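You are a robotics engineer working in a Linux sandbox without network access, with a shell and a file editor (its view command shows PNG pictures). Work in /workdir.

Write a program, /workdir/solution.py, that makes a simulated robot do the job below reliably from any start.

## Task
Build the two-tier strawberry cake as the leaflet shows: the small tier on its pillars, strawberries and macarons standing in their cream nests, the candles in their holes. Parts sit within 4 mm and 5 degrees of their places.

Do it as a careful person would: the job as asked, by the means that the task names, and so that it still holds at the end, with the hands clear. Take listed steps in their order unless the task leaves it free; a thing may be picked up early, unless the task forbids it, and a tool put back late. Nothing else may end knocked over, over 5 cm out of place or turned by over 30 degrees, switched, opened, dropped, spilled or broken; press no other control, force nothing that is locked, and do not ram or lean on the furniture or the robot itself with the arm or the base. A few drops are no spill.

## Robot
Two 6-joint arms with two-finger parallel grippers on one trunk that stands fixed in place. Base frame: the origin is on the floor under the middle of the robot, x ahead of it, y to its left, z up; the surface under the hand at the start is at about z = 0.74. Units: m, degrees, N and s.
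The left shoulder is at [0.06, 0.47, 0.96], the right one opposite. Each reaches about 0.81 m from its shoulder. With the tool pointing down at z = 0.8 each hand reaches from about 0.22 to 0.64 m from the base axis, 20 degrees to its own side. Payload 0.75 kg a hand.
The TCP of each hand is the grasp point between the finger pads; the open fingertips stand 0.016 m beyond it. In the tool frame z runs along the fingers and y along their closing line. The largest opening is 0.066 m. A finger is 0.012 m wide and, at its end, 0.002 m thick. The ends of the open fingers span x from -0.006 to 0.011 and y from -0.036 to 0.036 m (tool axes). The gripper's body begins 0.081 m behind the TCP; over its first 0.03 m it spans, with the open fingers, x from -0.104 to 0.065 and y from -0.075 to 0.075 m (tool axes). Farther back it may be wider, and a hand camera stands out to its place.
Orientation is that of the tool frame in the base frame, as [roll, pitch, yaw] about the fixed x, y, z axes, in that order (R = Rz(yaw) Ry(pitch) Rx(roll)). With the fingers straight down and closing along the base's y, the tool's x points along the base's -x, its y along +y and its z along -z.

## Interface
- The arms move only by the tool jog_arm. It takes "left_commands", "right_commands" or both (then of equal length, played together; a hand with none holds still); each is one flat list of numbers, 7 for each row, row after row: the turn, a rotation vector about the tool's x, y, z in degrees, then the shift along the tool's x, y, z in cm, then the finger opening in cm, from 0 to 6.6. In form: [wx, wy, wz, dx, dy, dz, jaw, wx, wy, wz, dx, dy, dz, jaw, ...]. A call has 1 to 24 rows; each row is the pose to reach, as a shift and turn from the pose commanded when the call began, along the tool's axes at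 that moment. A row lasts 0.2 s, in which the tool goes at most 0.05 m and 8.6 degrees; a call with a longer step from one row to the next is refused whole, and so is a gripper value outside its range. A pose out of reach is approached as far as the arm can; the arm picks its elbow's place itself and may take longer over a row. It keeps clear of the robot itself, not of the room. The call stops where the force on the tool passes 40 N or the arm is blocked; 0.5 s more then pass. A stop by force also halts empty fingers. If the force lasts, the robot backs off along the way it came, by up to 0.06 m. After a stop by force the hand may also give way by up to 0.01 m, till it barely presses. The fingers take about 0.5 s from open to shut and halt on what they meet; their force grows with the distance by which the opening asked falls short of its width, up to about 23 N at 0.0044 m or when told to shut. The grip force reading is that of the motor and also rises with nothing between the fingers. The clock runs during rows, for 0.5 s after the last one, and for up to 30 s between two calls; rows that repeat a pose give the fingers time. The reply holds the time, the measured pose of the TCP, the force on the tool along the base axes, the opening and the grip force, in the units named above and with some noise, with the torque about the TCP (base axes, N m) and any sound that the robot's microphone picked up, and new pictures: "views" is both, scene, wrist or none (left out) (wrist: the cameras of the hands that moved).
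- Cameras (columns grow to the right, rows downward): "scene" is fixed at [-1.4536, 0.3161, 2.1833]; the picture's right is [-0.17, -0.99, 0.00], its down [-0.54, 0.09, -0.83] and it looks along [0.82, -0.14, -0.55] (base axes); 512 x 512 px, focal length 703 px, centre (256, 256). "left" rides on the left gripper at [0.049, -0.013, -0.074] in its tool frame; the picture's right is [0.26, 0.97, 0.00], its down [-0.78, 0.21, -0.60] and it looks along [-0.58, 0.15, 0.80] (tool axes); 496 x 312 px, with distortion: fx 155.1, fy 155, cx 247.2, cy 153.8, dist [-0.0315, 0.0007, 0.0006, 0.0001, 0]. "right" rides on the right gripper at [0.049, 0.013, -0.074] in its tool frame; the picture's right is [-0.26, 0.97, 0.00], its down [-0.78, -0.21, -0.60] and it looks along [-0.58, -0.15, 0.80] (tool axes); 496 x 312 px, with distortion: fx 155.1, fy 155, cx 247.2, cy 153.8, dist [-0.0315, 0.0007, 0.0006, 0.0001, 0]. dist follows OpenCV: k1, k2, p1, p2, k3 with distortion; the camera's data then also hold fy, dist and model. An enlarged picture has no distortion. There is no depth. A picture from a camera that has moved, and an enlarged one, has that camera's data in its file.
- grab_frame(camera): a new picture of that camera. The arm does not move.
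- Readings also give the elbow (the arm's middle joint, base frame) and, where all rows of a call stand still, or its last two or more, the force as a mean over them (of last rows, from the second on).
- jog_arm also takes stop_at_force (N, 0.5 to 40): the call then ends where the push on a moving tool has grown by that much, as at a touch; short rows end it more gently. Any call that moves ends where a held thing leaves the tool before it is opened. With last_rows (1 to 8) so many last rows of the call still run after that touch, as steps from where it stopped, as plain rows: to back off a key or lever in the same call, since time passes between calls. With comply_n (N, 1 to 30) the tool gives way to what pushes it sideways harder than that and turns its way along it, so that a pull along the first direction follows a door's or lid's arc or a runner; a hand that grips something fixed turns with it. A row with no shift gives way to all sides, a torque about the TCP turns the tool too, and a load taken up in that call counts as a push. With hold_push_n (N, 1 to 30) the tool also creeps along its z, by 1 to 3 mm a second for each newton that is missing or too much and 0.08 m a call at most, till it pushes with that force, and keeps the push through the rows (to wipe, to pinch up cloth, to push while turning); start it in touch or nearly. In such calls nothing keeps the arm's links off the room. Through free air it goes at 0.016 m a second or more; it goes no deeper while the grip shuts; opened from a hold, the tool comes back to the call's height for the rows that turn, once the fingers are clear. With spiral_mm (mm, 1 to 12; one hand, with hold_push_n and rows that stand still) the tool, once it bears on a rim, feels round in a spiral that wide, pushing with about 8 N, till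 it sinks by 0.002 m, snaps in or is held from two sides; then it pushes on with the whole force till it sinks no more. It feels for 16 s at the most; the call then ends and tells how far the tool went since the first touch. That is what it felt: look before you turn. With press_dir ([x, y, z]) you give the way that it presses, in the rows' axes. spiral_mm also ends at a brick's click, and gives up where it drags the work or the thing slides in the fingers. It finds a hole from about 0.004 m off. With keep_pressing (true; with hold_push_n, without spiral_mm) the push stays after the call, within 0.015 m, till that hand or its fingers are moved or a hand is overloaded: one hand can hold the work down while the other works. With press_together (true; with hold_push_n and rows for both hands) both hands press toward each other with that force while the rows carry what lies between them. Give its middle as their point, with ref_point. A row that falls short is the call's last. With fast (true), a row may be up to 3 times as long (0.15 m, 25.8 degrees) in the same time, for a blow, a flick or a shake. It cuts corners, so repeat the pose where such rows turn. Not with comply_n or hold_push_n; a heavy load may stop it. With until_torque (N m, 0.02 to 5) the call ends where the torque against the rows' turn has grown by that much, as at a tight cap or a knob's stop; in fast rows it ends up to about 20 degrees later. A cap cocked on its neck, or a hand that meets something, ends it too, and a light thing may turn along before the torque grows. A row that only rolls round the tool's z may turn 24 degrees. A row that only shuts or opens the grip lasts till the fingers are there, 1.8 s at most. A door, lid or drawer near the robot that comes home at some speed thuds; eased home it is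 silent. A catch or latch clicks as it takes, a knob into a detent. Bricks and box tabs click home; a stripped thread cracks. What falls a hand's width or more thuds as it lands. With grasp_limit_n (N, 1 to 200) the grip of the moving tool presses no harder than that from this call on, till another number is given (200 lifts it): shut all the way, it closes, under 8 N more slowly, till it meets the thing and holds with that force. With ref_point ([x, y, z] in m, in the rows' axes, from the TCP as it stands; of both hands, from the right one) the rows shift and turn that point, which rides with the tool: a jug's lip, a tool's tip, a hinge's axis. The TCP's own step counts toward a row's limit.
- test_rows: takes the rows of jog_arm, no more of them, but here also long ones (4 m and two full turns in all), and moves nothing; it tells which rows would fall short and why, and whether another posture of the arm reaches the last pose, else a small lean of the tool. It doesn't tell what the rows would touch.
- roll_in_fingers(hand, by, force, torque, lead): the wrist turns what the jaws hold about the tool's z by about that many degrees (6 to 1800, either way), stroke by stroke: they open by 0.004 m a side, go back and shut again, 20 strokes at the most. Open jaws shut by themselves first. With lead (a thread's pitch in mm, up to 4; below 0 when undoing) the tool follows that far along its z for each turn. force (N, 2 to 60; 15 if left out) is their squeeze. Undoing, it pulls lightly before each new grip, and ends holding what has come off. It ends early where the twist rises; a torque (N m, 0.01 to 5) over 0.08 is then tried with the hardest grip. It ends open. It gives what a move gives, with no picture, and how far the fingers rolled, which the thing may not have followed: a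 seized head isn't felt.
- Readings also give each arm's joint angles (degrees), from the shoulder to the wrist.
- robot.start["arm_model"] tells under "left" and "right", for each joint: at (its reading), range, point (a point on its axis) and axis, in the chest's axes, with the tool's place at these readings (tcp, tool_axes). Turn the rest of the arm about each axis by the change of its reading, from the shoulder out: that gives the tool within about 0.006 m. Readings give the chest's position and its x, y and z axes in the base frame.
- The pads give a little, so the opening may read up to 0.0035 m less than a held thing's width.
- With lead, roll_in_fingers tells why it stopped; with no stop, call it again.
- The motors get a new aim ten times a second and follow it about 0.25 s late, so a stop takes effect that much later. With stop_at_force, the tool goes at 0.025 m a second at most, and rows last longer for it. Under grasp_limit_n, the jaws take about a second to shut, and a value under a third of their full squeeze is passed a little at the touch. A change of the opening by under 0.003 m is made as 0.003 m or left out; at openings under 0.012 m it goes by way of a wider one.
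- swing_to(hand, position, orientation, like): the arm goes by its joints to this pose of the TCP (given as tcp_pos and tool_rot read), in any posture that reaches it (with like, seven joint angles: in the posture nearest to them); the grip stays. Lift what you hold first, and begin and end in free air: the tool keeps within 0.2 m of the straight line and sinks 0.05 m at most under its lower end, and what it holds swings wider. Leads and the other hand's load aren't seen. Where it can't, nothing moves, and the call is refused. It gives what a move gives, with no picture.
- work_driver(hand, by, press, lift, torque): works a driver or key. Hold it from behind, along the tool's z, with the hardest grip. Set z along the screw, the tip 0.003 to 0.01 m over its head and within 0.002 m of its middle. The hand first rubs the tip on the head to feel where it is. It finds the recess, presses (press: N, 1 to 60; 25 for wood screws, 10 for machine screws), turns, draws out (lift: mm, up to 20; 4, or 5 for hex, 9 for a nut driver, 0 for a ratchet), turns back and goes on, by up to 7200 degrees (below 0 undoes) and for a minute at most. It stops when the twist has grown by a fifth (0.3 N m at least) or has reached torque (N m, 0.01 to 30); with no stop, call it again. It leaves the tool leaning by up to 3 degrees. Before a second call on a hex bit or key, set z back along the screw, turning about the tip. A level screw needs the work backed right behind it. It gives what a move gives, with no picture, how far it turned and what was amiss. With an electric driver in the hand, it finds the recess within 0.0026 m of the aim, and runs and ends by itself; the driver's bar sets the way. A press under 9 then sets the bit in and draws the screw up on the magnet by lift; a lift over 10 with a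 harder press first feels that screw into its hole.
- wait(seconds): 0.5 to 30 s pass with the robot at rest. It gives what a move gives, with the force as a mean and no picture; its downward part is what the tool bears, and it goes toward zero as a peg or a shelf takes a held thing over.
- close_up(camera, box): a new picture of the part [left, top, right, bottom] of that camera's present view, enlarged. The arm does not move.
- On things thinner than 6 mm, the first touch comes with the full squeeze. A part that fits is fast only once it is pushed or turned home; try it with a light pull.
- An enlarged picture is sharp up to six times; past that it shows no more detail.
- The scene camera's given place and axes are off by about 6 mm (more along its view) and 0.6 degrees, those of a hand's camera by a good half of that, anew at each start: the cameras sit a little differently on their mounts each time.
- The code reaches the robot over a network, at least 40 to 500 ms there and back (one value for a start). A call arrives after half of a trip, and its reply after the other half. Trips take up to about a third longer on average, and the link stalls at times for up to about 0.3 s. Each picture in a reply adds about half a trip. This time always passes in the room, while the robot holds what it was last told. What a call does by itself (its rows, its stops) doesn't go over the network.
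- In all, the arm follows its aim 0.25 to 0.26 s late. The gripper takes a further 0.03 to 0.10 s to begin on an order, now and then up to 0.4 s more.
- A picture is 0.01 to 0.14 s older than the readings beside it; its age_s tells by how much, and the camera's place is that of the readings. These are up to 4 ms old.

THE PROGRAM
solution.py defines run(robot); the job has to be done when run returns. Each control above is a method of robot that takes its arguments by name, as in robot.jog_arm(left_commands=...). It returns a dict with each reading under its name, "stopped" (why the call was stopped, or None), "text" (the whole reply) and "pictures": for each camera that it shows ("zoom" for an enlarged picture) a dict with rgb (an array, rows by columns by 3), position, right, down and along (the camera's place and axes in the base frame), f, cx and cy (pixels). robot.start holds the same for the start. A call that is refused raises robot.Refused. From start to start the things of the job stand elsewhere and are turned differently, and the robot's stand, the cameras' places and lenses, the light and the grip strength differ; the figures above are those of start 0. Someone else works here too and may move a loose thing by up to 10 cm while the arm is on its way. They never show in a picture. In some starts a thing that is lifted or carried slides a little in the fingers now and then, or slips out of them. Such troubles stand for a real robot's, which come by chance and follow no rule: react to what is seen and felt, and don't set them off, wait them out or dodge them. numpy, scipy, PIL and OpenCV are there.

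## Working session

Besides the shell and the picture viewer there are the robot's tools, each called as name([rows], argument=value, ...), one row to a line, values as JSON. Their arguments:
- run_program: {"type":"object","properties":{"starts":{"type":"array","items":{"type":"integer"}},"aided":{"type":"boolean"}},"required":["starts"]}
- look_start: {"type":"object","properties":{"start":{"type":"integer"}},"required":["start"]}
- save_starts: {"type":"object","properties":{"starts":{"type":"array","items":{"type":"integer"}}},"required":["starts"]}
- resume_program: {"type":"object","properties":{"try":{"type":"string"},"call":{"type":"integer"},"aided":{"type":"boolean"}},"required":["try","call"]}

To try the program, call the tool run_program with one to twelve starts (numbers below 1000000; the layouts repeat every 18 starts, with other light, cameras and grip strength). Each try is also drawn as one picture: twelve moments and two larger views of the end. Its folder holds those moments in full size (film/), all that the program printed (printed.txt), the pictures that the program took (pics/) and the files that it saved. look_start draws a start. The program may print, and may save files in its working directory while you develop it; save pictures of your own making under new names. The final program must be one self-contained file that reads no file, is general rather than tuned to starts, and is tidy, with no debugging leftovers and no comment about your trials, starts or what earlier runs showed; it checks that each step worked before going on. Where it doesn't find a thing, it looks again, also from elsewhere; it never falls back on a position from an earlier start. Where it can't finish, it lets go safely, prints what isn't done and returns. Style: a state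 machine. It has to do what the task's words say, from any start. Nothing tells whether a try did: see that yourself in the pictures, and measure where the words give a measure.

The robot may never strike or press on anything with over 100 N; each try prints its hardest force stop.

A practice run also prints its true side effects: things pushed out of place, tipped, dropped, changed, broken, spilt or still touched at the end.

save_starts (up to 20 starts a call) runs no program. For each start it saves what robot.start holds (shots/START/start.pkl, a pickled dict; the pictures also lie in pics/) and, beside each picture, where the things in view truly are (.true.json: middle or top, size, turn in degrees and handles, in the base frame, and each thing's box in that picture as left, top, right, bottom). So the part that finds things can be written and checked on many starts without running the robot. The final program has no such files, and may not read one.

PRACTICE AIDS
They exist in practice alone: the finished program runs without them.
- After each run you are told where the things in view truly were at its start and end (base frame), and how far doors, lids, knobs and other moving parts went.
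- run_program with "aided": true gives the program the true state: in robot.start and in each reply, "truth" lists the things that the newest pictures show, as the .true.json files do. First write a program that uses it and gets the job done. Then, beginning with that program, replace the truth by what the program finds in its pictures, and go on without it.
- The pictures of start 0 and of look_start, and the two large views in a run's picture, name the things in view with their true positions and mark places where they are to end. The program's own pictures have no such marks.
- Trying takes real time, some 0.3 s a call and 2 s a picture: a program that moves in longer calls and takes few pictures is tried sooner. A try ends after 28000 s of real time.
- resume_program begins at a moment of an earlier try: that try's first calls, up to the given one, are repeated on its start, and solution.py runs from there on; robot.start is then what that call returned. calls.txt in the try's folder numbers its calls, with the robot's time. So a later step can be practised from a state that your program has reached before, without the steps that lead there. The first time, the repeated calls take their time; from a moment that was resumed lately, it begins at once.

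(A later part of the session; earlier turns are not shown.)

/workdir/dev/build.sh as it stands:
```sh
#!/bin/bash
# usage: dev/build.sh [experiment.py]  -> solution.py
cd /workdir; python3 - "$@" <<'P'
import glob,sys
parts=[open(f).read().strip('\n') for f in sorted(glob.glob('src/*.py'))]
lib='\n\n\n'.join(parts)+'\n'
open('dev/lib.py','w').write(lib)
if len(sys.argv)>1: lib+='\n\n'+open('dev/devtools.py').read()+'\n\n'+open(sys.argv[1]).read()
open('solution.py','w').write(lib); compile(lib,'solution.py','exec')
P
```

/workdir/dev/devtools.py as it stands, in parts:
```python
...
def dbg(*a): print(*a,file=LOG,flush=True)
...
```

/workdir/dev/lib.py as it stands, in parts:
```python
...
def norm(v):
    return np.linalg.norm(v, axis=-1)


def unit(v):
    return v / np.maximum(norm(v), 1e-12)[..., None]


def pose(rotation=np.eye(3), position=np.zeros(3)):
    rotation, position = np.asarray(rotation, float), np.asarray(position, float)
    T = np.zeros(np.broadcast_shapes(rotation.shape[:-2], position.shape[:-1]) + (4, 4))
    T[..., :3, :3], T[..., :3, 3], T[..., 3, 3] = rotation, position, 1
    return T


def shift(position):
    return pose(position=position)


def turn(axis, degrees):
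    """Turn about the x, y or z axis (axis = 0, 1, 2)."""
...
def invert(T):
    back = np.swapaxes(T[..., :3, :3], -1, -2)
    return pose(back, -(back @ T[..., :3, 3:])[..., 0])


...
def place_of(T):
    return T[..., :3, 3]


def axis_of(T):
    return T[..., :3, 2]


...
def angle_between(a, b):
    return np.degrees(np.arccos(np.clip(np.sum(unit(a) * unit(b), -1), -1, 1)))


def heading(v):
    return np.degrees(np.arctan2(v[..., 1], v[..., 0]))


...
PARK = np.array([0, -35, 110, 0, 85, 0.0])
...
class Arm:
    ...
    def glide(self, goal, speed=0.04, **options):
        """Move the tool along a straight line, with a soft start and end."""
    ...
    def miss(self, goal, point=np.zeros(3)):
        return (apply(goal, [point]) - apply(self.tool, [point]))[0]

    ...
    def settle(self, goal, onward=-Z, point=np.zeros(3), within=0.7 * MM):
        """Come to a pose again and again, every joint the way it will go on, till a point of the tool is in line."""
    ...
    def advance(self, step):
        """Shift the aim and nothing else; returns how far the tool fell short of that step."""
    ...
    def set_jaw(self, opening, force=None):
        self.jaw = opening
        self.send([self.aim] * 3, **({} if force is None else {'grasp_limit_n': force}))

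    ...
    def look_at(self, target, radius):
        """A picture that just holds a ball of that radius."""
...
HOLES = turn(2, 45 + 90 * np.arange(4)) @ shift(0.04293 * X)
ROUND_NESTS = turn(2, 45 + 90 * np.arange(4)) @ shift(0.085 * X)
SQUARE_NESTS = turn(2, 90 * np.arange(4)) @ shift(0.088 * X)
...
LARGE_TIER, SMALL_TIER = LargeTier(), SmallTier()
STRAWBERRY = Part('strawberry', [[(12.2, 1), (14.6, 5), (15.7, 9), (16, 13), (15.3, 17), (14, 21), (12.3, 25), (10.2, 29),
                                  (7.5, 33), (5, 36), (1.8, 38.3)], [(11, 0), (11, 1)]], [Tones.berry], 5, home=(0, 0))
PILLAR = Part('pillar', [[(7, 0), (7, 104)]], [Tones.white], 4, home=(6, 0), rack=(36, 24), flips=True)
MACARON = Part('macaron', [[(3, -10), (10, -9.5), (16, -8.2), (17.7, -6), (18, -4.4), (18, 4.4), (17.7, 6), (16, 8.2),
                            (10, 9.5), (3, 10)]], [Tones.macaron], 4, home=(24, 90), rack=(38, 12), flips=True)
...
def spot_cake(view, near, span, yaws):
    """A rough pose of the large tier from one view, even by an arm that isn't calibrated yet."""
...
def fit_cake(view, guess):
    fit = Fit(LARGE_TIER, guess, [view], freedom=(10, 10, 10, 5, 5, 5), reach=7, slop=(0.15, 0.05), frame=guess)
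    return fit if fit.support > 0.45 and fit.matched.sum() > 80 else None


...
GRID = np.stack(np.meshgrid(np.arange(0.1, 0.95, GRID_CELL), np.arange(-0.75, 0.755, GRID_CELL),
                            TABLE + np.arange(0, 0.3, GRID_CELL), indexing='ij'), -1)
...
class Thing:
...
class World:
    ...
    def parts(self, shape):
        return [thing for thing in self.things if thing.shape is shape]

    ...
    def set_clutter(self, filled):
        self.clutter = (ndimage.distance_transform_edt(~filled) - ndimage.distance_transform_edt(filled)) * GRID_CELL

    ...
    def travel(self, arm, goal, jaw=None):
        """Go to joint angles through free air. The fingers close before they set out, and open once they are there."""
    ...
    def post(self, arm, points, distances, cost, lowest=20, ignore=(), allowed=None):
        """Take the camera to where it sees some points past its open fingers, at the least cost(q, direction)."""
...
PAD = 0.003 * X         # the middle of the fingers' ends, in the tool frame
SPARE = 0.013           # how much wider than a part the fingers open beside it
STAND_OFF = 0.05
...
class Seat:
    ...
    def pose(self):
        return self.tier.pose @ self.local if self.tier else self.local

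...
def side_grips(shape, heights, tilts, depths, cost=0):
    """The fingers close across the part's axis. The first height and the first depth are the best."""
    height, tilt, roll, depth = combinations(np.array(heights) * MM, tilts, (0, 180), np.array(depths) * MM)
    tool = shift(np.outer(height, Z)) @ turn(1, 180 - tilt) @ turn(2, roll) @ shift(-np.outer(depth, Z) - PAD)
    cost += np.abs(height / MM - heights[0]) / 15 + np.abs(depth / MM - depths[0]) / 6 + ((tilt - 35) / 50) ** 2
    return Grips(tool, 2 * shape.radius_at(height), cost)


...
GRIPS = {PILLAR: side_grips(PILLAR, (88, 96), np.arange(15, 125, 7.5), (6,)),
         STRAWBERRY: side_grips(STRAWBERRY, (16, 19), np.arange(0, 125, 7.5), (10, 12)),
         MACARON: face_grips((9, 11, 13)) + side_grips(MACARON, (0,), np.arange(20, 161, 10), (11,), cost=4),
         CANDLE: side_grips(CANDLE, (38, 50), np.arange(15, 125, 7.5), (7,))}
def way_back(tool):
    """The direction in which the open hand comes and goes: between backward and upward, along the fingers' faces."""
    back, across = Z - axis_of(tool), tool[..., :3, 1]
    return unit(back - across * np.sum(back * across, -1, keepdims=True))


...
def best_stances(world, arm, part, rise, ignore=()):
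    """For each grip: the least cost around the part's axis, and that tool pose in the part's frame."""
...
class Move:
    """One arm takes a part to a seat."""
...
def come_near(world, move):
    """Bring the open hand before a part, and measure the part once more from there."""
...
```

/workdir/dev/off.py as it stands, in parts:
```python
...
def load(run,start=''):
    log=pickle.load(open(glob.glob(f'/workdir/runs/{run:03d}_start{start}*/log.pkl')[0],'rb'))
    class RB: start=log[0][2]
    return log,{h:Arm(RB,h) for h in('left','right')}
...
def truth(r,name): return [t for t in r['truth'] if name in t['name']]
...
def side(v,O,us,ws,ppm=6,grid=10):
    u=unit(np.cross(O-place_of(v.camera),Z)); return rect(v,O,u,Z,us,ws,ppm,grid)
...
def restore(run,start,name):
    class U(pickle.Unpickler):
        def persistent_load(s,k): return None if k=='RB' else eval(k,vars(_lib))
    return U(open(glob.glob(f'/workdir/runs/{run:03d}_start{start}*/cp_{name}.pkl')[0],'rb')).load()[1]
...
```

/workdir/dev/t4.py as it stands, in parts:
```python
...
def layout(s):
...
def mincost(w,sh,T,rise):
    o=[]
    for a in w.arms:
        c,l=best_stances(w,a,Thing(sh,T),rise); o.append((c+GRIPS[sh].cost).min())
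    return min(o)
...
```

```bash
cd /workdir; cat src/80_handling.py dev/devtools.py dev/e1.py dev/s.py dev/p.sh dev/off.py
```

```text
# ---------------------------------------------------------------------------
# Taking a part, and setting it into its seat under the eyes of both hands
# ---------------------------------------------------------------------------

SQUEEZE = {STRAWBERRY: 4, MACARON: 4, CANDLE: 6, PILLAR: 9}     # N


class Astray(Trouble):
    """A thing is not where it was believed to be."""

    def __init__(self, thing):
        super().__init__(f'the {thing.shape.name} is not where it was')
        self.thing = thing


def come_near(world, move):
    """Bring the open hand before a part, and measure the part once more from there."""
    arm, part, goal = move.arm, move.part, move.part_pose @ move.pick
    postures = arm.solve(shift(np.outer([STAND_OFF, 0], way_back(goal))) @ goal)
    world.make_way(arm, postures)
    world.travel(arm, postures[0], min(move.width + 2 * SPARE, OPEN))
    view = world.masked(world.look(arm, part.middle, part.shape.size + 0.012), part, part.seat and part.seat.tier)
    floor = TABLE + part.shape.rack.top if part.at_home and part.shape.rack else 0
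    fit = Fit(part.shape, move.part_pose, [view], (2, 2, 1, 0.7, 0.7, 3), reach=5, floor=floor)
    note('near', fit, move.part_pose)
    if fit.support < 0.45 or fit.moved > 0.008:
        raise Astray(part)
    part.pose = move.part_pose = fit.pose


def take_hold(world, move):
    arm, part, goal = move.arm, move.part, move.part_pose @ move.pick
    back = way_back(goal)
    before = shift(0.028 * back) @ goal
    arm.jaw = move.width + SPARE
    for within in (1.0, 0.7, 0.6):
        arm.glide(before)
        arm.settle(before, -back, PAD, within * MM)
        arm.advance(-back * (arm.miss(goal, PAD) @ -back))
        miss = arm.miss(goal, PAD) @ goal[:3, :3]
        note('take', miss / MM)
        if np.all(np.abs(miss) < np.array([3, 2, 3.5]) * MM):
            break
    arm.set_jaw(0, SQUEEZE[part.shape])
    note('width', arm.width, move.width)
    if not -0.006 < arm.width - move.width < 0.004:
        arm.set_jaw(move.width + SPARE)
        arm.glide(shift(STAND_OFF * back) @ goal)
        raise Astray(part)
    rise, arm.held, arm.grip = rise_from(part), part, invert(arm.tool) @ part.pose
    arm.grip = shift(-Y * (arm.grip[:3] @ np.append(grasp_point(part.shape, move.pick), 1))[1]) @ arm.grip
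    if part.seat:
        part.seat.part = None
    part.seat, part.at_home = None, False
    arm.glide(shift((rise + 0.004) * Z) @ arm.tool, speed=0.03)
    check_hold(arm, move.width)


def grasp_point(shape, tool):
    """Where the fingers' middle plane crosses the part's axis."""
    return np.zeros(3) if shape is MACARON else place_of(tool)[2] * Z


def check_hold(arm, width):
    if arm.width < width - 0.007:
        raise Trouble(f'the {arm.held.shape.name} has slipped out of the {arm.name} hand')


def measure_grip(world, arm, tool, views, tier):
    """Fit the held part, which may have slid or swung in the plane of the fingers' faces."""
    part = arm.held
    part.pose = tool @ arm.grip
    views = [world.masked(view, part, tier) for view in views]

    def fit_from(slide):
        frame = tool @ nudge(slide)
        return Fit(part.shape, frame @ arm.grip, views, (3, 0.8, 3, 1.2, 3, 1.2), reach=4, slop=(0.3, 0.1), frame=frame)

    fit = fit_from(np.zeros(6))
    if fit.support < 0.6:
        x, z, swing = combinations((-6, 0, 6), (-6, 0, 6), (-14, 0, 14))
        other = max((fit_from(slide) for slide in np.column_stack([x, 0 * x, z, 0 * x, swing, 0 * x])),
                    key=lambda fit: fit.support)
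        fit = other if other.support > fit.support + 0.1 else fit
    note('grip', fit, part.pose, tool)
    if fit.support < 0.45 or fit.matched.min() < 10:
        raise Trouble(f'the {part.shape.name} cannot be made out in the {arm.name} hand')
    part.pose, arm.grip = fit.pose, invert(tool) @ fit.pose


def anchor(world, arm, seat):
    """The correction of a hand's pose that makes its camera see the seat's tier where that is known to be."""
    tier = seat.tier
    view = world.masked(world.look(arm, (seat.entry + place_of(tier.pose)) / 2, 0.075), tier)
    fit = Fit(tier.shape, tier.pose, [view], (2, 2, 1.5, 0.4, 0.4, 0.6), reach=4, slop=(0.05, 0.02), frame=tier.pose)
    note('anchor ' + arm.name, fit, tier.pose)
    if fit.support < 0.35:
        raise Astray(tier)
    return tier.pose @ invert(fit.pose)


def placing(world, arm, seat, near):
    """The tool pose that puts the part, as it is held now, into a seat; as like the pose near as it can be."""
    part = Thing(seat.shape, seat.pose)
    tools = seat.pose @ turn(2, np.arange(0, 360, 1.5)) @ invert(arm.grip)
    change = norm(as_nudge(invert(near) @ tools)[:, 3:])
    costs = change / 2 + stance_costs(world, arm, part, tools, np.full(len(tools), arm.width), seat.depth + HOVER, (arm.held,))
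    if not np.isfinite(costs).any():
        raise Trouble(f'the {seat.shape.name} cannot be set down as it is held')
    return tools[np.argmin(costs)]


def post_observer(world, arm, seat, postures):
    """Put the other hand's camera where it sees the seat from the side, across the view of the working hand."""
    other, points = world.other(arm), seat.entry + np.outer([0.008, 0.012 + 0.5 * seat.shape.top], Z)
    own = unit(place_of(arm.forward(postures[0]) @ arm.mount) - points[0])
    hand = body_spheres(arm, postures[:1], arm.width)[0]

    def cost(q, side):
        return np.abs(side @ own) + np.abs(side[:, 2] - 0.45) + norm(q - other.q) / 500 + awkwardness(q) / 10

    def allowed(q, sight):
        free = (norm(sight[:, :14, None] - hand[:, :3]) - hand[:, 3]).min((1, 2)) > 0.004
        return free & world.apart(other, q, postures)

    world.post(other, points, (0.16, 0.3), cost, lowest=12, ignore=(arm.held, seat.tier), allowed=allowed)


def watch(world, arm, seat, part):
    """Both hands' pictures of a part, as seen from the seat's tier, and what that changes in the working hand's pose."""
    views, corrections = [], []
    for camera in (arm, world.other(arm)):
        views.append(world.look(camera, part.middle, part.shape.size + 0.014))
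        corrections.append(anchor(world, camera, seat) if seat.tier else np.eye(4))
        views[-1].camera = corrections[-1] @ views[-1].camera
    return views, corrections[0]


def bring_over(world, move):
    arm, seat = move.arm, move.seat
    move.goal = placing(world, arm, seat, seat.pose @ move.place)
    steps = np.array([(seat.depth + HOVER) * Z, 0 * Z, STAND_OFF * way_back(move.goal)])
    postures = arm.solve(shift(steps) @ move.goal)
    above = arm.solve(shift(steps[0] + 0.015 * Z) @ move.goal)
    world.make_way(arm, postures)
    world.travel(arm, above if arm.within_limits(above) else postures[0])
    check_hold(arm, move.width)
    arm.held.pose = arm.tool @ arm.grip
    post_observer(world, arm, seat, postures)


def line_up(world, move):
    """Bring the part's foot over the seat, measuring anew after each move."""
    arm, seat, part = move.arm, move.seat, move.part
    for attempt in range(6):
        part.pose = arm.tool @ arm.grip
        views, correction = watch(world, arm, seat, part)
        measure_grip(world, arm, correction @ arm.tool, views, seat.tier)
        move.goal = invert(correction) @ placing(world, arm, seat, correction @ move.goal)
        foot = apply(invert(move.goal) @ invert(correction), [seat.entry - seat.depth * Z])[0]
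        miss = arm.miss(move.goal, foot)
        lean = angle_between(axis_of(part.pose), axis_of(seat.pose))
        note('line', miss / MM, lean)
        if norm(miss[:2]) < (0.8 + 0.15 * attempt) * MM and lean < 1.5 + 0.3 * attempt and arm.is_primed(-Z):
            return
        hover = shift((seat.depth + 0.008) * Z) @ move.goal
        if norm(miss[:2]) > 0.003 or abs(miss[2] + seat.depth + 0.008) > 0.004:
            arm.glide(hover)
        arm.settle(hover, point=foot, within=0.6 * MM)
        check_hold(arm, move.width)
    raise Trouble(f'the {part.shape.name} could not be lined up with its seat')


def lower(world, move):
    arm, seat = move.arm, move.seat
    for _ in range(8):
        step = min(-arm.miss(move.goal)[2] + 0.0007, 0.016 if seat.depth > 0.02 else 0.03)
        short = arm.advance(-step * Z)
        note('lower', step / MM, short / MM, arm.miss(move.goal) / MM, arm.force)
        if short > 0.004 or arm.miss(move.goal)[2] > -0.0012:
            return


def let_go(world, move):
    arm, part = move.arm, move.part
    part.pose, arm.held = move.seat.pose, None
    part.seat, move.seat.part = move.seat, part
    arm.set_jaw(move.width + SPARE)
    arm.glide(shift(STAND_OFF * way_back(move.goal) + max(-arm.miss(move.goal)[2], 0) / 2 * Z) @ move.goal)


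def check_seat(world, move):
    """How far (mm, degrees) the part that was just set down is from its seat."""
    part, seat = move.part, move.seat
    views, _ = watch(world, move.arm, seat, part)
    floor = seat.entry[2] + MM
    fit = Fit(part.shape, seat.pose, [world.masked(view, part, seat.tier) for view in views], (4, 4, 4, 6, 6, 6), reach=5, floor=floor,
              slop=(0.3, 0.1))
    note('seat', fit, seat.pose)
    return fit
import pickle, time, traceback, io, os, glob
np.set_printoptions(precision=2,suppress=True,linewidth=200)
LOG=open('dbg.txt','w'); RB=None
def dbg(*a): print(*a,file=LOG,flush=True)
def note(what,*a):
    n=RB.calls if RB else 0
    if a and isinstance(a[0],Fit):
        f=a[0]; fr=a[2] if len(a)>2 else shift(place_of(a[1])); d=as_nudge(invert(fr)@f.pose@invert(a[1])@fr)
        dbg(f' [{n}]',what,'sup %.2f'%f.support,f.shown.astype(int),f.matched.astype(int),d.round(1))
        if RB: RB.log.append(('fit',what,dict(pose=f.pose,shape=f.shape.name,views=[dict(rgb=np.float16(v.rgb),clear=v.clear,f=v.f,centre=v.centre,camera=v.camera) for v in f.views],n=n)))
    else: dbg(f' [{n}]',what,*[np.round(x,4) if isinstance(x,float) else x for x in a])
_fi=Fit.__init__
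def _init(s,shape,guess,views,*a,**k): _fi(s,shape,guess,views,*a,**k); s.shape=shape; s.views=views
Fit.__init__=_init
class Rec:
    def __init__(s,robot):
        s.r=robot; s.T={}; s.log=[('start',{},robot.start)]; s.start=robot.start; s.Refused=robot.Refused; s.last=robot.start; s.calls=0; s.truth={}
    def __getattr__(s,n):
        def f(**k):
            t=time.time(); s.calls+=1; r=getattr(s.r,n)(**k); s.T[n]=s.T.get(n,0)+np.array([1,time.time()-t]); s.log.append((n,k,r))
            if 'time_s' in r: s.last=r
            if 'truth' in r: s.truth=r['truth']
            if r.get('stopped') or any(x in r['text'].lower() for x in ('thud','click','crack','heard','sound')): dbg('   !!',s.calls,n,r.get('stopped'),r['text'][:160].replace('\n',' '))
            return r
        return f
    def save(s,name='log.pkl'): pickle.dump(s.log,open(name,'wb'))
def _ids():
    G=globals(); ids={id(v):k for k,v in G.items() if isinstance(v,(Solid,Block,Rec)) or (isinstance(v,type) and v.__module__==Arm.__module__)}
    ids.update({id(p.rack):k+'.rack' for k,p in G.items() if isinstance(p,Part) and p.rack}); return ids
def checkpoint(obj,name):
    ids=_ids()
    class P(pickle.Pickler):
        def persistent_id(s,o): return ids.get(id(o))
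    with open(f'cp_{name}.pkl','wb') as f: P(f).dump((RB.calls,obj))
    dbg('CP',name,RB.calls)
def restore(run,name):
    class U(pickle.Unpickler):
        def persistent_load(s,k): return eval(k,globals())
    RB.calls,obj=U(open(glob.glob(f'/workdir/runs/{run}*/cp_{name}.pkl')[0],'rb')).load(); return obj
def radial(arm,p,tilt,roll=0,daz=0):
    p=np.asarray(p,float); return shift(p)@turn(2,heading(p-arm.shoulder)+daz)@turn(1,180-tilt)@turn(2,roll)
def truth(r,name): return [t for t in (r['truth'] if isinstance(r,dict) else r) if name in t['name']]
def run(robot):
    global RB
    RB=rb=Rec(robot); t0=time.time()
    try: experiment(rb)
    except Exception: dbg(traceback.format_exc()); print(traceback.format_exc()[-300:])
    dbg('real',round(time.time()-t0),'cpu',round(time.process_time()),'sim',rb.last.get('time_s'),rb.T); rb.save(); LOG.close()
def tag(rb,*t): rb.log.append(('tag',t,{}))
def begin(rb):
    w=World(rb); t=time.time()
    for a in w.arms: a.renew_aim()
    C,m=calibrate(w); tr=truth(rb.start,'large')[0]
    dbg('cal',round(time.time()-t),len(rb.log),place_of(C)*1000,round(heading(C[:3,0]),1),tr['centre'],tr['yaw'],np.percentile(m,[50,100]))
    w.cake=Thing(LARGE_TIER,C); w.things.append(w.cake); w.off=place_of(C)-np.array(tr['centre']); w.off[2]=0
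    rb.log.append(('cal',{},dict(cake=C,arms={a.name:(a.offsets,a.mount,a.white) for a in w.arms})))
    return w
def transfer(w,m):
    dbg('MOVE',m.part.shape.name,m.arm.name,round(m.cost,1),m.part.middle*1000,'->',m.seat.entry*1000,'tilt',round(angle_between(axis_of(m.part_pose@m.pick),-Z)),round(angle_between(axis_of(m.seat.pose@m.place),-Z)),'t',RB.last['time_s'])
    come_near(w,m); take_hold(w,m); bring_over(w,m); line_up(w,m); lower(w,m); let_go(w,m); check_seat(w,m)
    T=truth(RB.truth,m.part.shape.name); c=truth(RB.truth,'large')
    if T and c:
        t=min(T,key=lambda t:norm(t['centre']+w.off-m.part.middle)); dbg('   TRUE',(np.array(t['centre'])-c[0]['centre']-(m.part.middle-place_of(w.cake.pose))-.033*Z)*1000,t.get('tilt'),t['yaw'])
def experiment(rb):
    w=begin(rb); tag(rb,'survey')
    vs=survey(w); dbg('views',len(vs),'small',w.small_tier and place_of(w.small_tier.pose),len(w.boards))
    for sh in PARTS:
        for p in find_parts(w,sh,vs,*BENCH,sh.count): add_part(w,p)
        dbg(sh.name,[(p.at_home,(p.middle*1000).round().tolist()) for p in w.parts(sh)])
    checkpoint(w,'survey')
    far=lambda x:-norm(place_of(x.pose)-w.arms[1].shoulder)
    for seats in (sorted([Seat(PILLAR,w.cake,h@shift(-PILLAR_DEPTH*Z),PILLAR_DEPTH) for h in HOLES],key=far),
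                  sorted([Seat(STRAWBERRY,w.cake,h,NEST_HEIGHT) for h in ROUND_NESTS],key=far),
                  sorted([Seat(MACARON,w.cake,h@shift(.018*Z)@turn(1,90),NEST_HEIGHT) for h in SQUARE_NESTS],key=far)):
        for seat in seats:
            pl=Planner(w); ms=[m for m in (pl.direct(p,seat) for p in w.parts(seat.shape) if not p.seat) if m]
            if not ms: dbg('no move',seat.shape.name,seat.entry); continue
            transfer(w,min(ms,key=lambda m:m.cost))
        checkpoint(w,seats[0].shape.name)
import sys,glob,re
# compact summary: s.py run [starts]
run=sys.argv[1]
for d in sorted(glob.glob(f'/workdir/runs/{int(run):03d}_*')):
    st=re.search(r'start(\d+)',d).group(1)
    if len(sys.argv)>2 and st not in sys.argv[2:]: continue
    print('==',d.split('/')[-1]); cur=None
    def flush():
        if cur: print(cur['h'],f"n{cur['near']} tk{cur['take']} ln{cur['line']} g{min(cur['g'] or [0])} a{min(cur['a'] or [0])}",cur.get('lo',''),cur.get('seat',''),cur.get('true',''))
    for l in open(d+'/dbg.txt'):
        l=re.sub(r'\s+',' ',l).strip().replace('[ ','[').replace(' ]',']'); w=l.split()
        if not w: continue
        if w[0]=='MOVE':
            flush(); m=re.match(r'MOVE (\w{3})\w* (\w)\w* (\S+) .*-> \[(\d+)\S* (-?\d+)\S* (\d+).* tilt (\d+) (\d+) t (\d+)',l); cur=dict(h='%s %s c%s (%s,%s,%s) %s/%s t%s'%m.groups(),near='',take=0,line=0,g=[],a=[])
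        elif w[0].startswith('[') and cur and w[1] in ('near','take','width','grip','line','anchor','lower','seat'):
            k=w[1]
            if k=='near': cur['near']=w[3]; cur['h']+=' '+w[0]
            if k in('take','line'): cur[k]+=1
            if k=='grip': cur['g'].append(float(w[3]))
            if k=='anchor': cur['a'].append(float(w[4]))
            if k=='lower': cur['lo']='lo'+str([round(float(x),1) for x in re.search(r'\[([^\]]*)\] \[',l[6:]).group(1).split()]).replace(',','')
            if k=='seat': cur['seat']='s'+w[3]+l[l.rindex('['):]
        elif w[0]=='TRUE' and cur: cur['true']=l[5:]
        elif w[0] in('File','CP','views','strawberry','macaron','candle','pillar') or '~~' in l or '^^' in l: pass
        else: flush(); cur=None; print('  ',l[:170])
    flush()
#!/bin/bash
d=$(ls -d /workdir/runs/*_start$1 /workdir/runs/*_start$1_* 2>/dev/null | sort | tail -1); [ -z "$1" ] && d=$(ls -d /workdir/runs/* | tail -1); echo $d; cat $d/dbg.txt | sed 's/  */ /g'
import pickle,sys,glob,time,os
sys.path.insert(0,'/workdir/dev'); from lib import *; from mont import mont
np.set_printoptions(precision=2,suppress=True,linewidth=200)
def load(run,start=''):
    log=pickle.load(open(glob.glob(f'/workdir/runs/{run:03d}_start{start}*/log.pkl')[0],'rb'))
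    class RB: start=log[0][2]
    return log,{h:Arm(RB,h) for h in('left','right')}
def views(log,arms):
    for i,(n,k,r) in enumerate(log[1:]):
        if 'left_tcp_pos' in r:
            for a in arms.values(): a.take(r)
        if n=='cal':
            for h,a in arms.items(): a.offsets,a.mount,a.white=r['arms'][h]
        if n=='close_up' and k['camera']!='scene':
            a=arms[k['camera']]; p=r['pictures']['zoom']; a.refine(camera_pose(p)@invert(a.stated_mount),10); v=View(p,a); v.i=i+1; v.raw=p['rgb']; v.tag=next((x[1] for x in log[i+1::-1] if x[0]=='tag'),None); yield v
def draw(v,shape=None,T=None,im=None,col=(0,255,0),z=2):
    if im is None:
        im=np.clip(v.rgb*200,0,255).astype(np.uint8)[...,::-1].copy(); c,_=cv2.findContours(v.clear,cv2.RETR_LIST,cv2.CHAIN_APPROX_NONE); cv2.drawContours(im,c,-1,(0,200,255),1); im=cv2.resize(im,None,fx=z,fy=z,interpolation=cv2.INTER_CUBIC)
    if shape is not None:
        cam=invert(T)@v.camera; p,n,k=shape.outline(place_of(cam))
        for u in v.project(p,cam)[0]:
            if np.abs(u).max()<2000: cv2.circle(im,tuple(np.round((u*z-.5)*16).astype(int)),14,col,-1,cv2.LINE_AA,4)
    return im
def truth(r,name): return [t for t in r['truth'] if name in t['name']]
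def show(ims,cols,size=None):
    mont(ims,cols,'/workdir/dev/m.png',size)
if os.path.exists('/workdir/dev/m.png'): os.remove('/workdir/dev/m.png')
def rect(v,O,u,w,us,ws,ppm=6,grid=10):
    U,W=np.meshgrid(np.arange(us[0],us[1],1/ppm),np.arange(ws[1],ws[0],-1/ppm))
    px,_=v.project(O+U[...,None]*MM*u+W[...,None]*MM*w); im=np.clip(v.sample(v.rgb,px)*200,0,255).astype(np.uint8)[...,::-1].copy(); ov=im.copy()
    for a in range(-300,301,grid):
        x=int(round((a-us[0])*ppm)); y=int(round((ws[1]-a)*ppm))
        cv2.line(ov,(x,0),(x,9999),(0,255,255),1); cv2.line(ov,(0,y),(9999,y),(0,255,255),1)
        cv2.putText(im,str(a),(x+1,10),0,.35,(0,0,0),1); cv2.putText(im,str(a),(1,y-1),0,.35,(0,0,0),1)
    return cv2.addWeighted(im,.78,ov,.22,0)
def side(v,O,us,ws,ppm=6,grid=10):
    u=unit(np.cross(O-place_of(v.camera),Z)); return rect(v,O,u,Z,us,ws,ppm,grid)
def tagged(run,s):
    log,arms=load(run,s); V={}
    for v in views(log,arms):
        if v.tag: V.setdefault(v.tag[0],[]).append(v)
    return log,arms,V
SHAPES={s.name:s for s in (LARGE_TIER,SMALL_TIER,*PARTS)}
def fits(run,start,what='',lo=0,hi=1e9):
    log=pickle.load(open(glob.glob(f'/workdir/runs/{run:03d}_start{start}*/log.pkl')[0],'rb')); out=[]
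    for n,k,r in log:
        if n=='fit' and any(k.startswith(x) for x in what.split(',')) and lo<=r['n']<=hi:
            vs=[]
            for d in r['views']:
                v=View.__new__(View); v.__dict__=dict(d); v.rgb=np.float32(v.rgb); vs.append(v)
            out.append((k,r['n'],SHAPES[r['shape']],r['pose'],vs))
    return out
def crop(v,sh,T,label='',size=330):
    im=draw(v,sh,T); u=v.project(apply(T,sh.skin))[0]*2; c=(u.min(0)+u.max(0))/2; h=min(np.ptp(u,axis=0).max()*.62+12,max(im.shape[:2])/2)
    c=np.clip(c,0,im.shape[1::-1]); k=size/(2*h); im=cv2.warpAffine(im,np.array([[k,0,size/2-k*c[0]],[0,k,size/2-k*c[1]]]),(size,size),flags=cv2.INTER_AREA if k<1 else cv2.INTER_LINEAR)
    cv2.putText(im,label,(3,14),0,.5,(255,255,0),1); return im
import lib as _lib, types
def restore(run,start,name):
    class U(pickle.Unpickler):
        def persistent_load(s,k): return None if k=='RB' else eval(k,vars(_lib))
    return U(open(glob.glob(f'/workdir/runs/{run:03d}_start{start}*/cp_{name}.pkl')[0],'rb')).load()[1]
def cmap(w,k=4):
    H=(w.clutter<0).sum(2); im=cv2.resize(cv2.applyColorMap(np.clip(H*15,0,255).astype(np.uint8),cv2.COLORMAP_JET)[::-1,::-1],None,fx=k,fy=k,interpolation=cv2.INTER_NEAREST)
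    for th in w.things[3:]: cv2.circle(im,(int((.755-th.middle[1])*k*100),int((.945-th.middle[0])*k*100)),int(getattr(th.shape,'radius',.003)*k*100),(255,255,255),1)
    return im
```

resume_program(try="027_start0", call=390, aided=true)

```text
start 0: the program ran to its end; ended at 796 s after 43 calls; force stops 0; side effects: none; picture: runs/028_start0/film.png
truly, at the start (base frame, m): large cake tier middle [0.545, 0.018, 0.781], turned -92.0 degrees; small cake tier middle [0.382, -0.251, 0.774], turned -52.0 degrees; cake pillar middle [0.578, -0.243, 0.798], turned -82.0 degrees; cake pillar middle [0.585, -0.295, 0.798], turned -82.0 degrees; cake pillar middle [0.593, -0.346, 0.798], turned -82.0 degrees; cake pillar middle [0.6, -0.398, 0.798], turned -82.0 degrees; birthday candle middle [0.525, -0.237, 0.788], turned -82.0 degrees; birthday candle middle [0.531, -0.282, 0.788], turned -82.0 degrees; birthday candle middle [0.538, -0.328, 0.788], turned -82.0 degrees; birthday candle middle [0.544, -0.373, 0.788], turned -82.0 degrees; birthday candle middle [0.55, -0.419, 0.788], turned -82.0 degrees; hulled strawberry middle [0.284, 0.009, 0.759], turned -70.0 degrees; hulled strawberry middle [0.505, 0.239, 0.767], turned 152.0 degrees; hulled strawberry middle [0.692, 0.319, 0.759], turned -104.0 degrees; hulled strawberry middle [0.314, 0.123, 0.759], turned 47.0 degrees; hulled strawberry middle [0.684, 0.242, 0.759], turned 104.0 degrees
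truly, at the end (base frame, m): large cake tier middle [0.552, 0.018, 0.781], turned -94.0 degrees; small cake tier middle [0.382, -0.251, 0.774], turned -52.0 degrees; cake pillar middle [0.584, 0.045, 0.818], turned 7.0 degrees; cake pillar middle [0.523, 0.05, 0.818], turned -38.0 degrees; cake pillar middle [0.58, -0.015, 0.818], turned -38.0 degrees; cake pillar middle [0.519, -0.01, 0.818], turned -61.0 degrees; birthday candle middle [0.524, -0.237, 0.788], turned -82.0 degrees; birthday candle middle [0.531, -0.282, 0.788], turned -82.0 degrees; birthday candle middle [0.537, -0.328, 0.788], turned -82.0 degrees; birthday candle middle [0.544, -0.373, 0.788], turned -82.0 degrees; birthday candle middle [0.55, -0.419, 0.788], turned -82.0 degrees; hulled strawberry middle [0.487, -0.038, 0.835], turned -142.0 degrees; hulled strawberry middle [0.496, 0.082, 0.837], turned 140.0 degrees; hulled strawberry middle [0.692, 0.319, 0.759], turned -104.0 degrees; hulled strawberry middle [0.607, -0.047, 0.835], turned 26.0 degrees; hulled strawberry middle [0.624, 0.069, 0.833], turned 61.0 degrees
```

```bash
cd /workdir; dev/p.sh 0
```

```text
/workdir/runs/028_start0
stance 0.9239889386422239 90 25.000000000000004 -90.00000000000001
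 [395] anchor left sup 0.64 [102] [65] [ 0.4 0.1 0.1 -0.1 -0.3 0.3]
down 1.629201914349146 [-2.15 -0.21 -8.6 ] [-5.4 1.7 1.5]
down 0.8604259650937504 [-2.4 -0.16 -6.22] [-6.1 3.5 4.1]
down 2.5703826235514957 [-2.7 -0.15 -5.55] [-5.9 3.4 6.1]
down 2.2121970431095126 [-4.35 -0.06 -4.53] [-8.1 4.3 7.8]
dragged [-1.56 -2.91 1.36] [ 9.1 -3.4 -5. ] ([0.543, 0.019, 0.781], -91.0)
moved 0.5427509293680297 [-1.17 0.72 -0.24] 1.010648542029039 want [-22.48 -4.37 0. ] ([0.543, 0.019, 0.781], -91.0)
stance 1.0360480830768295 90 19.999999999999993 -59.99999999999999
 [417] anchor left sup 0.95 [91] [86] [-0. -0.2 0.1 -0.1 0.1 -0. ]
down 1.9428140001191652 [-1.39 -0.11 -7.6 ] [-7.4 3.9 3.9]
down 3.7532747942874103 [-2.32 0.41 -6.63] [-6.6 4. 6.2]
down 3.574042426913028 [-3.73 1.23 -5.51] [-9.4 6.4 10.6]
down 4.260542000424884 [-6. 2.22 -5.07] [-11. 7.2 15.2]
dragged [-6.37 -3.82 -9.16] [-13.1 8.5 11.9] ([0.55, 0.015, 0.777], -94.0)
moved 0.5456204379562044 [ 7.99 -1.07 0.26] -3.587995343572147 want [15.53 -2.04 0. ] ([0.552, 0.018, 0.781], -94.0)
real 89 cpu 4 sim 795.4 {'jog_arm': array([39. , 83.5]), 'close_up': array([4. , 1.81])}
```

View /workdir/runs/028_start0/film.png

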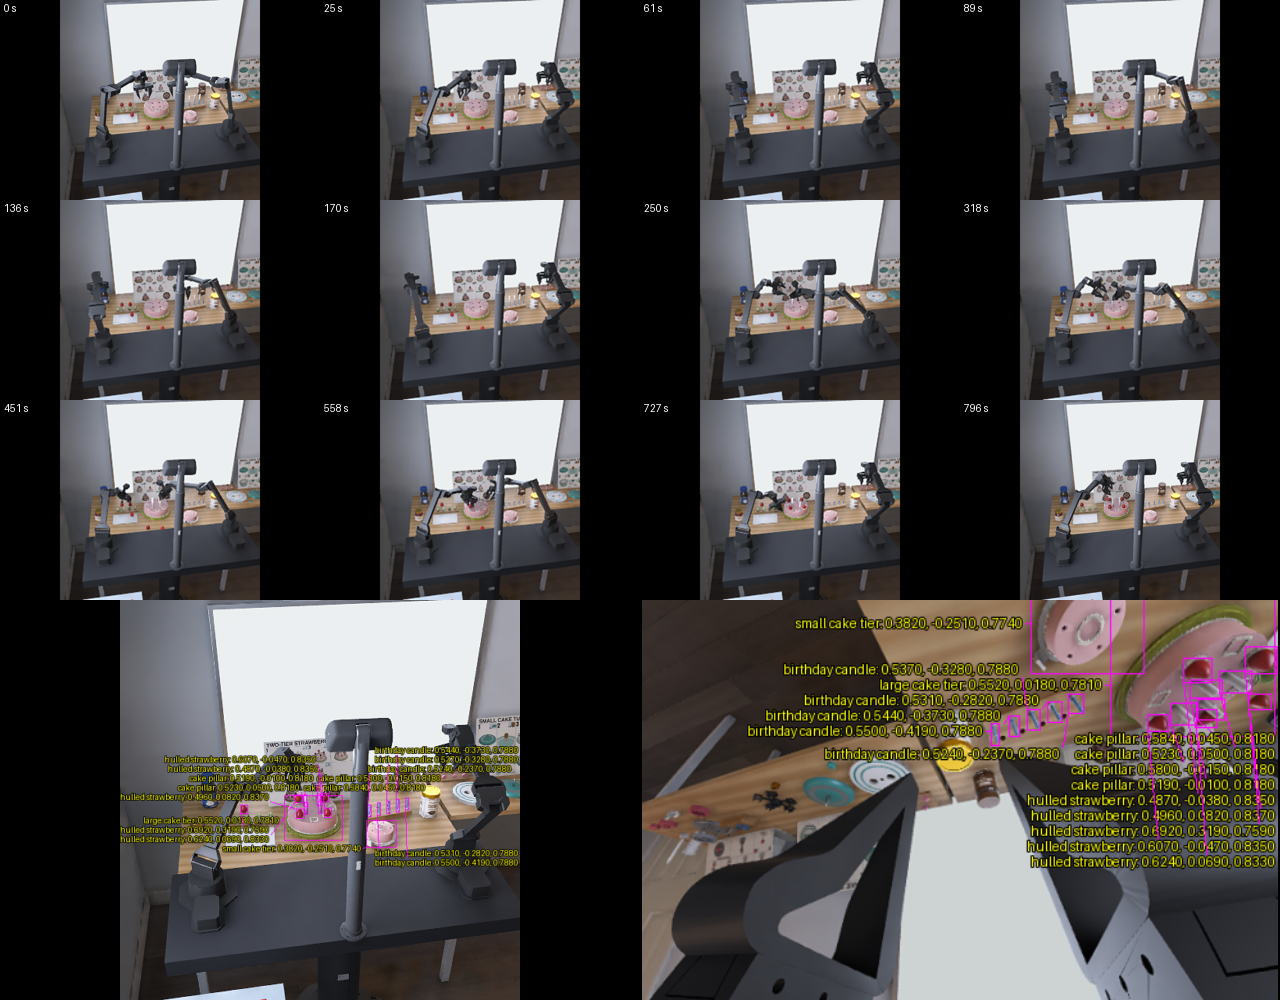

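```bash
cd /workdir; cat dev/t4.py; ls shots | head -30; cat dev/t5.py | head -20
```

```text
from off import *
import json
def layout(s):
    st=pickle.load(open(f'/workdir/shots/{s}/start.pkl','rb'))
    class RB: start=st
    w=World(RB); w.set_clutter(GRID[...,2]<TABLE-1+(GRID[...,0]>.9)*1.1); T={}
    for f in glob.glob(f'/workdir/shots/{s}/pics/*.true.json'):
        d=json.load(open(f)); d=d if isinstance(d,list) else d.get('things',d)
        for t in d: T[t['name'],tuple(t['centre'])]=t
    get=lambda n:[t for t in T.values() if n in t['name']]
    c=get('large')[0]; w.cake=Thing(LARGE_TIER,shift([*c['centre'][:2],.814])@turn(2,(c['yaw']+45)%90-45))
    c=get('small')[0]; w.small_tier=Thing(SMALL_TIER,shift([*c['centre'][:2],.801])@turn(2,c['yaw'])); w.things+=[w.cake,w.small_tier]
    for sh in (PILLAR,CANDLE,STRAWBERRY):
        for t in get(sh.name):
            w.things.append(Thing(sh,shift([*t['centre'][:2],sh.home]),True))
            if sh.rack: w.racks.append(Thing(sh.rack,shift([*t['centre'][:2],TABLE])))
    w.things+=w.racks
    return w
def mincost(w,sh,T,rise):
    o=[]
    for a in w.arms:
        c,l=best_stances(w,a,Thing(sh,T),rise); o.append((c+GRIPS[sh].cost).min())
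    return min(o)
if __name__=='__main__':
  for s in range(18):
    w=layout(s); t=time.time(); C=w.cake.pose; out=[]
    seats=sorted([Seat(PILLAR,w.cake,h@shift(-PILLAR_DEPTH*Z),PILLAR_DEPTH) for h in HOLES],key=lambda x:-norm(place_of(x.pose)-w.arms[1].shoulder))
    for seat in seats:
        pl=Planner(w); ms=[m for m in (pl.direct(p,seat) for p in w.parts(PILLAR) if not p.seat) if m]
        if ms: m=min(ms,key=lambda m:m.cost); m.part.pose=seat.pose; m.part.seat=seat; out.append(round(m.cost))
        else: out.append('X'); w.things.append(Thing(PILLAR,seat.pose)); w.things[-1].seat=seat
    b=[mincost(w,STRAWBERRY,C@n,.021) for n in ROUND_NESTS]; w.things+=[Thing(STRAWBERRY,C@n) for n in ROUND_NESTS]
    m=[mincost(w,MACARON,C@n@shift(.018*Z)@turn(1,90),.021) for n in SQUARE_NESTS]
    print(s,place_of(C)[:2],round(heading(C[:3,0])),out,np.round(b),np.round(m),round(time.time()-t,1))
0
1
10
11
12
13
14
15
16
17
2
3
4
5
6
7
8
9
from t3 import *
ims=[]
for s in (1,6,9):
    log,arms,V=tagged(25,s); w=offline_world(log,arms); w.set_clutter(GRID[...,2]<TABLE-1+(GRID[...,0]>.9)*1.1)
    vs=V['strawb']; p=vs[0].tag[1]
    for sub in ([0,1,2,3,4],[0,1],[1,2],[0,4],[0,1,3],[3],[4]):
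        t=time.time(); F=find_parts(w,STRAWBERRY,[vs[k] for k in sub],np.array([*(p[:2]-.03),.745]),np.array([*(p[:2]+.03),.79]),1)
        print(s,sub,[(th.at_home,((th.middle-p)*1000).round(1),axis_of(th.pose)) for th in F],round(time.time()-t,1))
        if len(sub)==5: ims+=[draw(v,STRAWBERRY,F[0].pose,z=1) for v in vs]
show(ims,5,300)
```

```bash
cd /workdir/dev; cat > t10.py <<'E'
from t4 import *
import sys
def bare(x,y,yaw):
    st=pickle.load(open('/workdir/shots/0/start.pkl','rb'))
    class RB: start=st
    w=World(RB); w.set_clutter((GRID[...,0]>.71)&(GRID[...,2]<.9)); return w
w=bare(0,0,0); base=list(w.things)
def costs(x,y,yaw):
    C=shift([x,y,.816])@turn(2,yaw); w.cake=Thing(LARGE_TIER,C); w.things=base+[w.cake]+[Thing(PILLAR,C@h@shift(-.05*Z)) for h in HOLES]
    b=[mincost(w,STRAWBERRY,C@n,.021) for n in ROUND_NESTS[[0,3]]]; w.things+=[Thing(STRAWBERRY,C@n) for n in ROUND_NESTS]
    m=[mincost(w,MACARON,C@n@shift(.018*Z)@turn(1,90),.021) for n in SQUARE_NESTS]
    return max(b),max(m)
f=lambda c:'%2d'%round(c) if c<99 else ' X'
for y in map(float,sys.argv[1:]):
    print('y',y,'yaw',np.arange(-35,36,5))
    for x in (.40,.44,.46,.48,.50,.52,.54,.56):
        print(x,'|'.join('%s %s'%tuple(map(f,costs(x,y,a))) for a in range(-35,36,5)),flush=True)
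E
(python3 t10.py -0.09 -0.04 > /tmp/a.txt &  python3 t10.py 0.0 0.05 > /tmp/b.txt; wait); cat /tmp/a.txt /tmp/b.txt; python3 - <<'E'
import sys; sys.path.insert(0,'/workdir/dev')
from t4 import *
for s in range(18):
    w=layout(s); print(s,place_of(w.cake.pose)[:2]*1000,round(heading(w.cake.pose[:3,0])),place_of(w.small_tier.pose)[:2]*1000,round(heading(w.small_tier.pose[:3,0])))
E
```

```text
y -0.09 yaw [-35 -30 -25 -20 -15 -10  -5   0   5  10  15  20  25  30  35]
0.4  0  0| 0  0| 0  0| 0  0| 0  0| 0  0| 0  0| 0  0| 0  0| 0  0| 0  1| 0  1| 0  1| 0  1| 0  1
0.44  0  1| 0  1| 0  1| 0  1| 0  1| 0  1| 0  0| 0  0| 0  1| 0  1| 0  1| 0  1| 1  1| 1  1| 0  1
0.46  0  1| 0  1| 1  1| 1  1| 1  1| 1  1| 1  1| 1  1| 1  1| 1  1| 1  1| 1  2| 1  1| 1  1| 0  1
0.48  1  1| 1  1| 1  1| 1  1| 1  1| 1  1| 1  1| 1  1| 1  1| 1  2| 1  7| 1  7| 1  2| 1  2| 1  1
0.5  1  1| 1  1| 1  1| 1  1| 1  1| 1  1| 1  1| 1  1| 1  3| 1  8| 1  8| 1  8| 1  8| 1  2| 1  2
0.52  1  1| 1  1| 1  1| 1  1| 1  1| 1  1| 1  1| 1  3| 1  9| 1  9| 1  8| 1  8| 1  8| 1  8| 1  3
0.54  1  2| 1  1| 1  1| 1  1| 1  1| 1  2| 1 13| 1 13| 1 13| 1 13| 1 13| 1 14| 1 14| 1 14| 1  X
0.56  1  2| 1  2| 1  2| 1  2| 1  2| 1  X| 1  X| 1  X| 1  X| 1  X| 1  X| 1  X| 1  X| 1  X| 1  X
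y -0.04 yaw [-35 -30 -25 -20 -15 -10  -5   0   5  10  15  20  25  30  35]
0.4  0  0| 0  0| 0  0| 0  0| 0  0| 1  0| 1  0| 1  0| 1  1| 0  1| 0  1| 0  1| 1  1| 1  0| 1  0
0.44  1  0| 1  0| 1  0| 1  0| 1  0| 1  1| 1  1| 1  1| 1  1| 1  1| 1  1| 1  1| 1  1| 1  1| 0  1
0.46  1  0| 1  0| 1  0| 1  1| 1  1| 1  1| 1  1| 1  1| 1  1| 1  2| 1  1| 1  1| 1  1| 1  1| 1  1
0.48  1  1| 1  1| 1  1| 1  1| 1  1| 1  1| 1  1| 1  2| 1  9| 1  3| 1  2| 1  1| 1  1| 1  1| 1  1
0.5  1  1| 1  1| 1  1| 1  1| 1  1| 1  1| 1  2| 1 13| 1 13| 1 13| 1 14| 1  2| 1  1| 1  1| 1  1
0.52  1  1| 1  1| 1  1| 1  1| 1  1| 1  2| 1  X| 1  X| 1  X| 1  X| 1  X| 1  X| 1  2| 1  2| 1  1
0.54  7  1| 2  1| 1  1| 1  1| 1  2| 1  X| 1  X| 1  X| 1  X| 1  X| 1  X| 1  X| 1  X| 1  2| 1  2
0.56  X  1| X  1| 8  2| 2  3| 1  X| 1  X| 1  X| 1  X| 1  X| 1  X| 1  X| 1  X| 1  X| 1  X| 2  3
y 0.0 yaw [-35 -30 -25 -20 -15 -10  -5   0   5  10  15  20  25  30  35]
0.4  1  0| 1  0| 1  0| 1  0| 1  0| 1  1| 1  1| 0  1| 1  1| 1  1| 1  0| 1  0| 1  0| 1  0| 1  0
0.44  1  0| 1  0| 1  1| 1  1| 1  1| 1  1| 1  1| 1  1| 1  1| 1  1| 1  1| 1  1| 1  1| 1  0| 1  0
0.46  1  1| 1  1| 1  1| 1  1| 1  1| 1  1| 1  1| 1  2| 1  1| 1  1| 1  1| 1  1| 1  1| 1  1| 1  1
0.48  1  1| 1  1| 1  1| 1  1| 1  1| 1  1| 1  2| 1  X| 1  2| 1  1| 1  1| 1  1| 1  1| 1  1| 1  1
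0.5  1  1| 1  1| 1  1| 1  1| 1  1| 1  2| 1  X| 1  X| 1  X| 1  2| 1  1| 1  1| 1  1| 1  1| 1  1
0.52  1  1| 1  1| 1  1| 1  2| 1  3| 1  X| 1  X| 1  X| 1  X| 1  X| 1  3| 1  2| 1  1| 1  1| 1  1
0.54  2  1| 1  1| 1  2| 1  3| 1  X| 1  X| 1  X| 1  X| 1  X| 1  X| 1  X| 1  3| 1  2| 1  1| 2  1
0.56  7  2| 2  2| 1  X| 1  X| 1  X| 1  X| 1  X| 1  X| 1  X| 1  X| 1  X| 1  X| 1  X| 2  2| 7  2
y 0.05 yaw [-35 -30 -25 -20 -15 -10  -5   0   5  10  15  20  25  30  35]
0.4  1  0| 1  1| 0  1| 0  1| 0  1| 0  1| 0  0| 0  0| 0  0| 0  0| 0  0| 0  0| 0  0| 0  0| 0  0
0.44  0  1| 1  1| 1  1| 1  1| 1  1| 1  1| 1  1| 1  1| 1  1| 1  1| 1  0| 1  0| 1  0| 1  0| 1  0
0.46  1  1| 1  1| 1  1| 1  1| 1  1| 1  2| 1  1| 1  1| 1  1| 1  1| 1  1| 1  0| 1  0| 1  0| 1  1
0.48  1  1| 1  1| 1  1| 1  1| 1  2| 1  8| 1  3| 1  1| 1  1| 1  1| 1  1| 1  1| 1  1| 1  1| 1  1
0.5  1  1| 1  1| 1  2| 1  2| 1 10| 1 10| 1 13| 1  3| 1  1| 1  1| 1  1| 1  1| 1  1| 1  1| 1  1
0.52  1  1| 1  2| 1  2| 1  X| 1  X| 1  X| 1  X| 1 15| 1 14| 1  2| 1  1| 1  1| 1  1| 1  1| 1  1
0.54  1  2| 1  3| 1  X| 1  X| 1  X| 1  X| 1  X| 1  X| 1  X| 1  X| 1  2| 1  1| 2  1| 2  1| 2  1
0.56  2  X| 1  X| 1  X| 1  X| 1  X| 1  X| 1  X| 1  X| 1  X| 1  X| 1  X| 3  2| 8  1| X  1| X  1
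0 [545.  18.] -2 [ 382. -251.] -52
1 [546. -52.] 2 [ 380. -361.] -150
2 [551.  60.] 1 [ 417. -315.] 168
3 [560. -12.] -1 [ 352. -297.] -117
4 [527. -34.] -3 [ 416. -325.] -178
5 [536. -54.] 0 [ 441. -285.] 1
6 [434.  -7.] -3 [ 430. -303.] -157
7 [461.  56.] 8 [ 347. -235.] -48
8 [546. -45.] 0 [ 399. -343.] 151
9 [545. -58.] -6 [ 410. -318.] 160
10 [494. -39.] 1 [ 361. -377.] 63
11 [530. -61.] 0 [ 373. -322.] 73
12 [493.  -5.] 1 [ 364. -268.] 158
13 [431. -62.] 4 [ 374. -380.] 135
14 [534.   6.] 2 [ 348. -299.] 98
15 [384. -96.] 9 [ 400. -421.] -166
16 [545. -58.] 1 [ 363. -309.] 10
17 [525. -39.] 6 [ 391. -410.] 159
```

```bash
cd /workdir; grep CP runs/027_*/dbg.txt; rm src/82_turning.py; cat > dev/e2.py <<'E'
def experiment(rb):
    s={(0.545,0.018):0,(0.536,-0.054):5,(0.545,-0.058):9}[tuple(truth(rb.start,'large')[0]['centre'][:2])]
    w=restore(f'027_start{s}','pillar'); arm=w.arms[1]; w.travel(w.arms[0],PARK); cake=w.cake
    def st(): t=truth(rb.truth,'large'); return t and (t[0]['centre'],t[0]['yaw'])
    GRIPS[PILLAR]=side_grips(PILLAR,(76,82,88),np.arange(15,125,7.5),(6,))
    for bearing,L in ((-45,.03),(-135,.03),(135,.03)):
        p=min([p for p in w.parts(PILLAR)],key=lambda p:abs(heading(p.middle-cake.middle)-bearing))
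        c,l=best_stances(w,arm,p,0.0); k=np.argmin(c+GRIPS[PILLAR].cost); m=Move(c[k],arm,p,p.seat,p.pose,l[k],l[k],.014)
        dbg('stance',c[k],place_of(l[k]),angle_between(axis_of(p.pose@l[k]),-Z))
        come_near(w,m); goal=m.part_pose@m.pick; back=way_back(goal); before=shift(.028*back)@goal; arm.jaw=.014+SPARE
        arm.glide(before); arm.settle(before,-back,PAD); arm.advance(-back*(arm.miss(goal,PAD)@-back)); arm.set_jaw(0,9); dbg('width',arm.width,st())
        d=unit(np.cross(p.middle-cake.middle,Z)); t0=arm.tool
        for k in (1,2,3):
            arm.glide(shift(d*L*k/3)@t0,speed=.02,learn=0); dbg('drag',arm.miss(shift(d*L*k/3)@t0)*1000,arm.force,st())
        arm.set_jaw(.014+SPARE); arm.glide(shift(STAND_OFF*back)@arm.tool); guess=shift(d*L*.85)@cake.pose@turn(2,-6)
        w.post(arm,place_of(guess),(.22,.3),lambda q,side:norm(q-arm.q)/200-side[:,2],lowest=50,ignore=w.things)
        v=arm.look_at(place_of(guess),.15); f=fit_cake(v,spot_cake(v,place_of(guess),.05,heading(cake.pose[:3,0])+np.arange(-30,31,3)))
        m=f.pose@invert(cake.pose); dbg('moved',f.support,(place_of(f.pose)-place_of(cake.pose))*1000,heading(m[:3,0]),'d',d,st())
        for t in w.things:
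            if t.seat: t.pose=m@t.pose
        cake.pose=f.pose
E
dev/build.sh dev/e2.py
```

```text
runs/027_start0/dbg.txt:CP survey 112
runs/027_start0/dbg.txt:CP pillar 254
runs/027_start0/dbg.txt:CP strawberry 390
runs/027_start0/dbg.txt:CP macaron 457
runs/027_start3/dbg.txt:CP survey 118
runs/027_start3/dbg.txt:CP pillar 293
runs/027_start5/dbg.txt:CP survey 109
runs/027_start5/dbg.txt:CP pillar 209
runs/027_start5/dbg.txt:CP strawberry 384
runs/027_start5/dbg.txt:CP macaron 450
runs/027_start9/dbg.txt:CP survey 111
runs/027_start9/dbg.txt:CP pillar 284
runs/027_start9/dbg.txt:CP strawberry 394
runs/027_start9/dbg.txt:CP macaron 456
```

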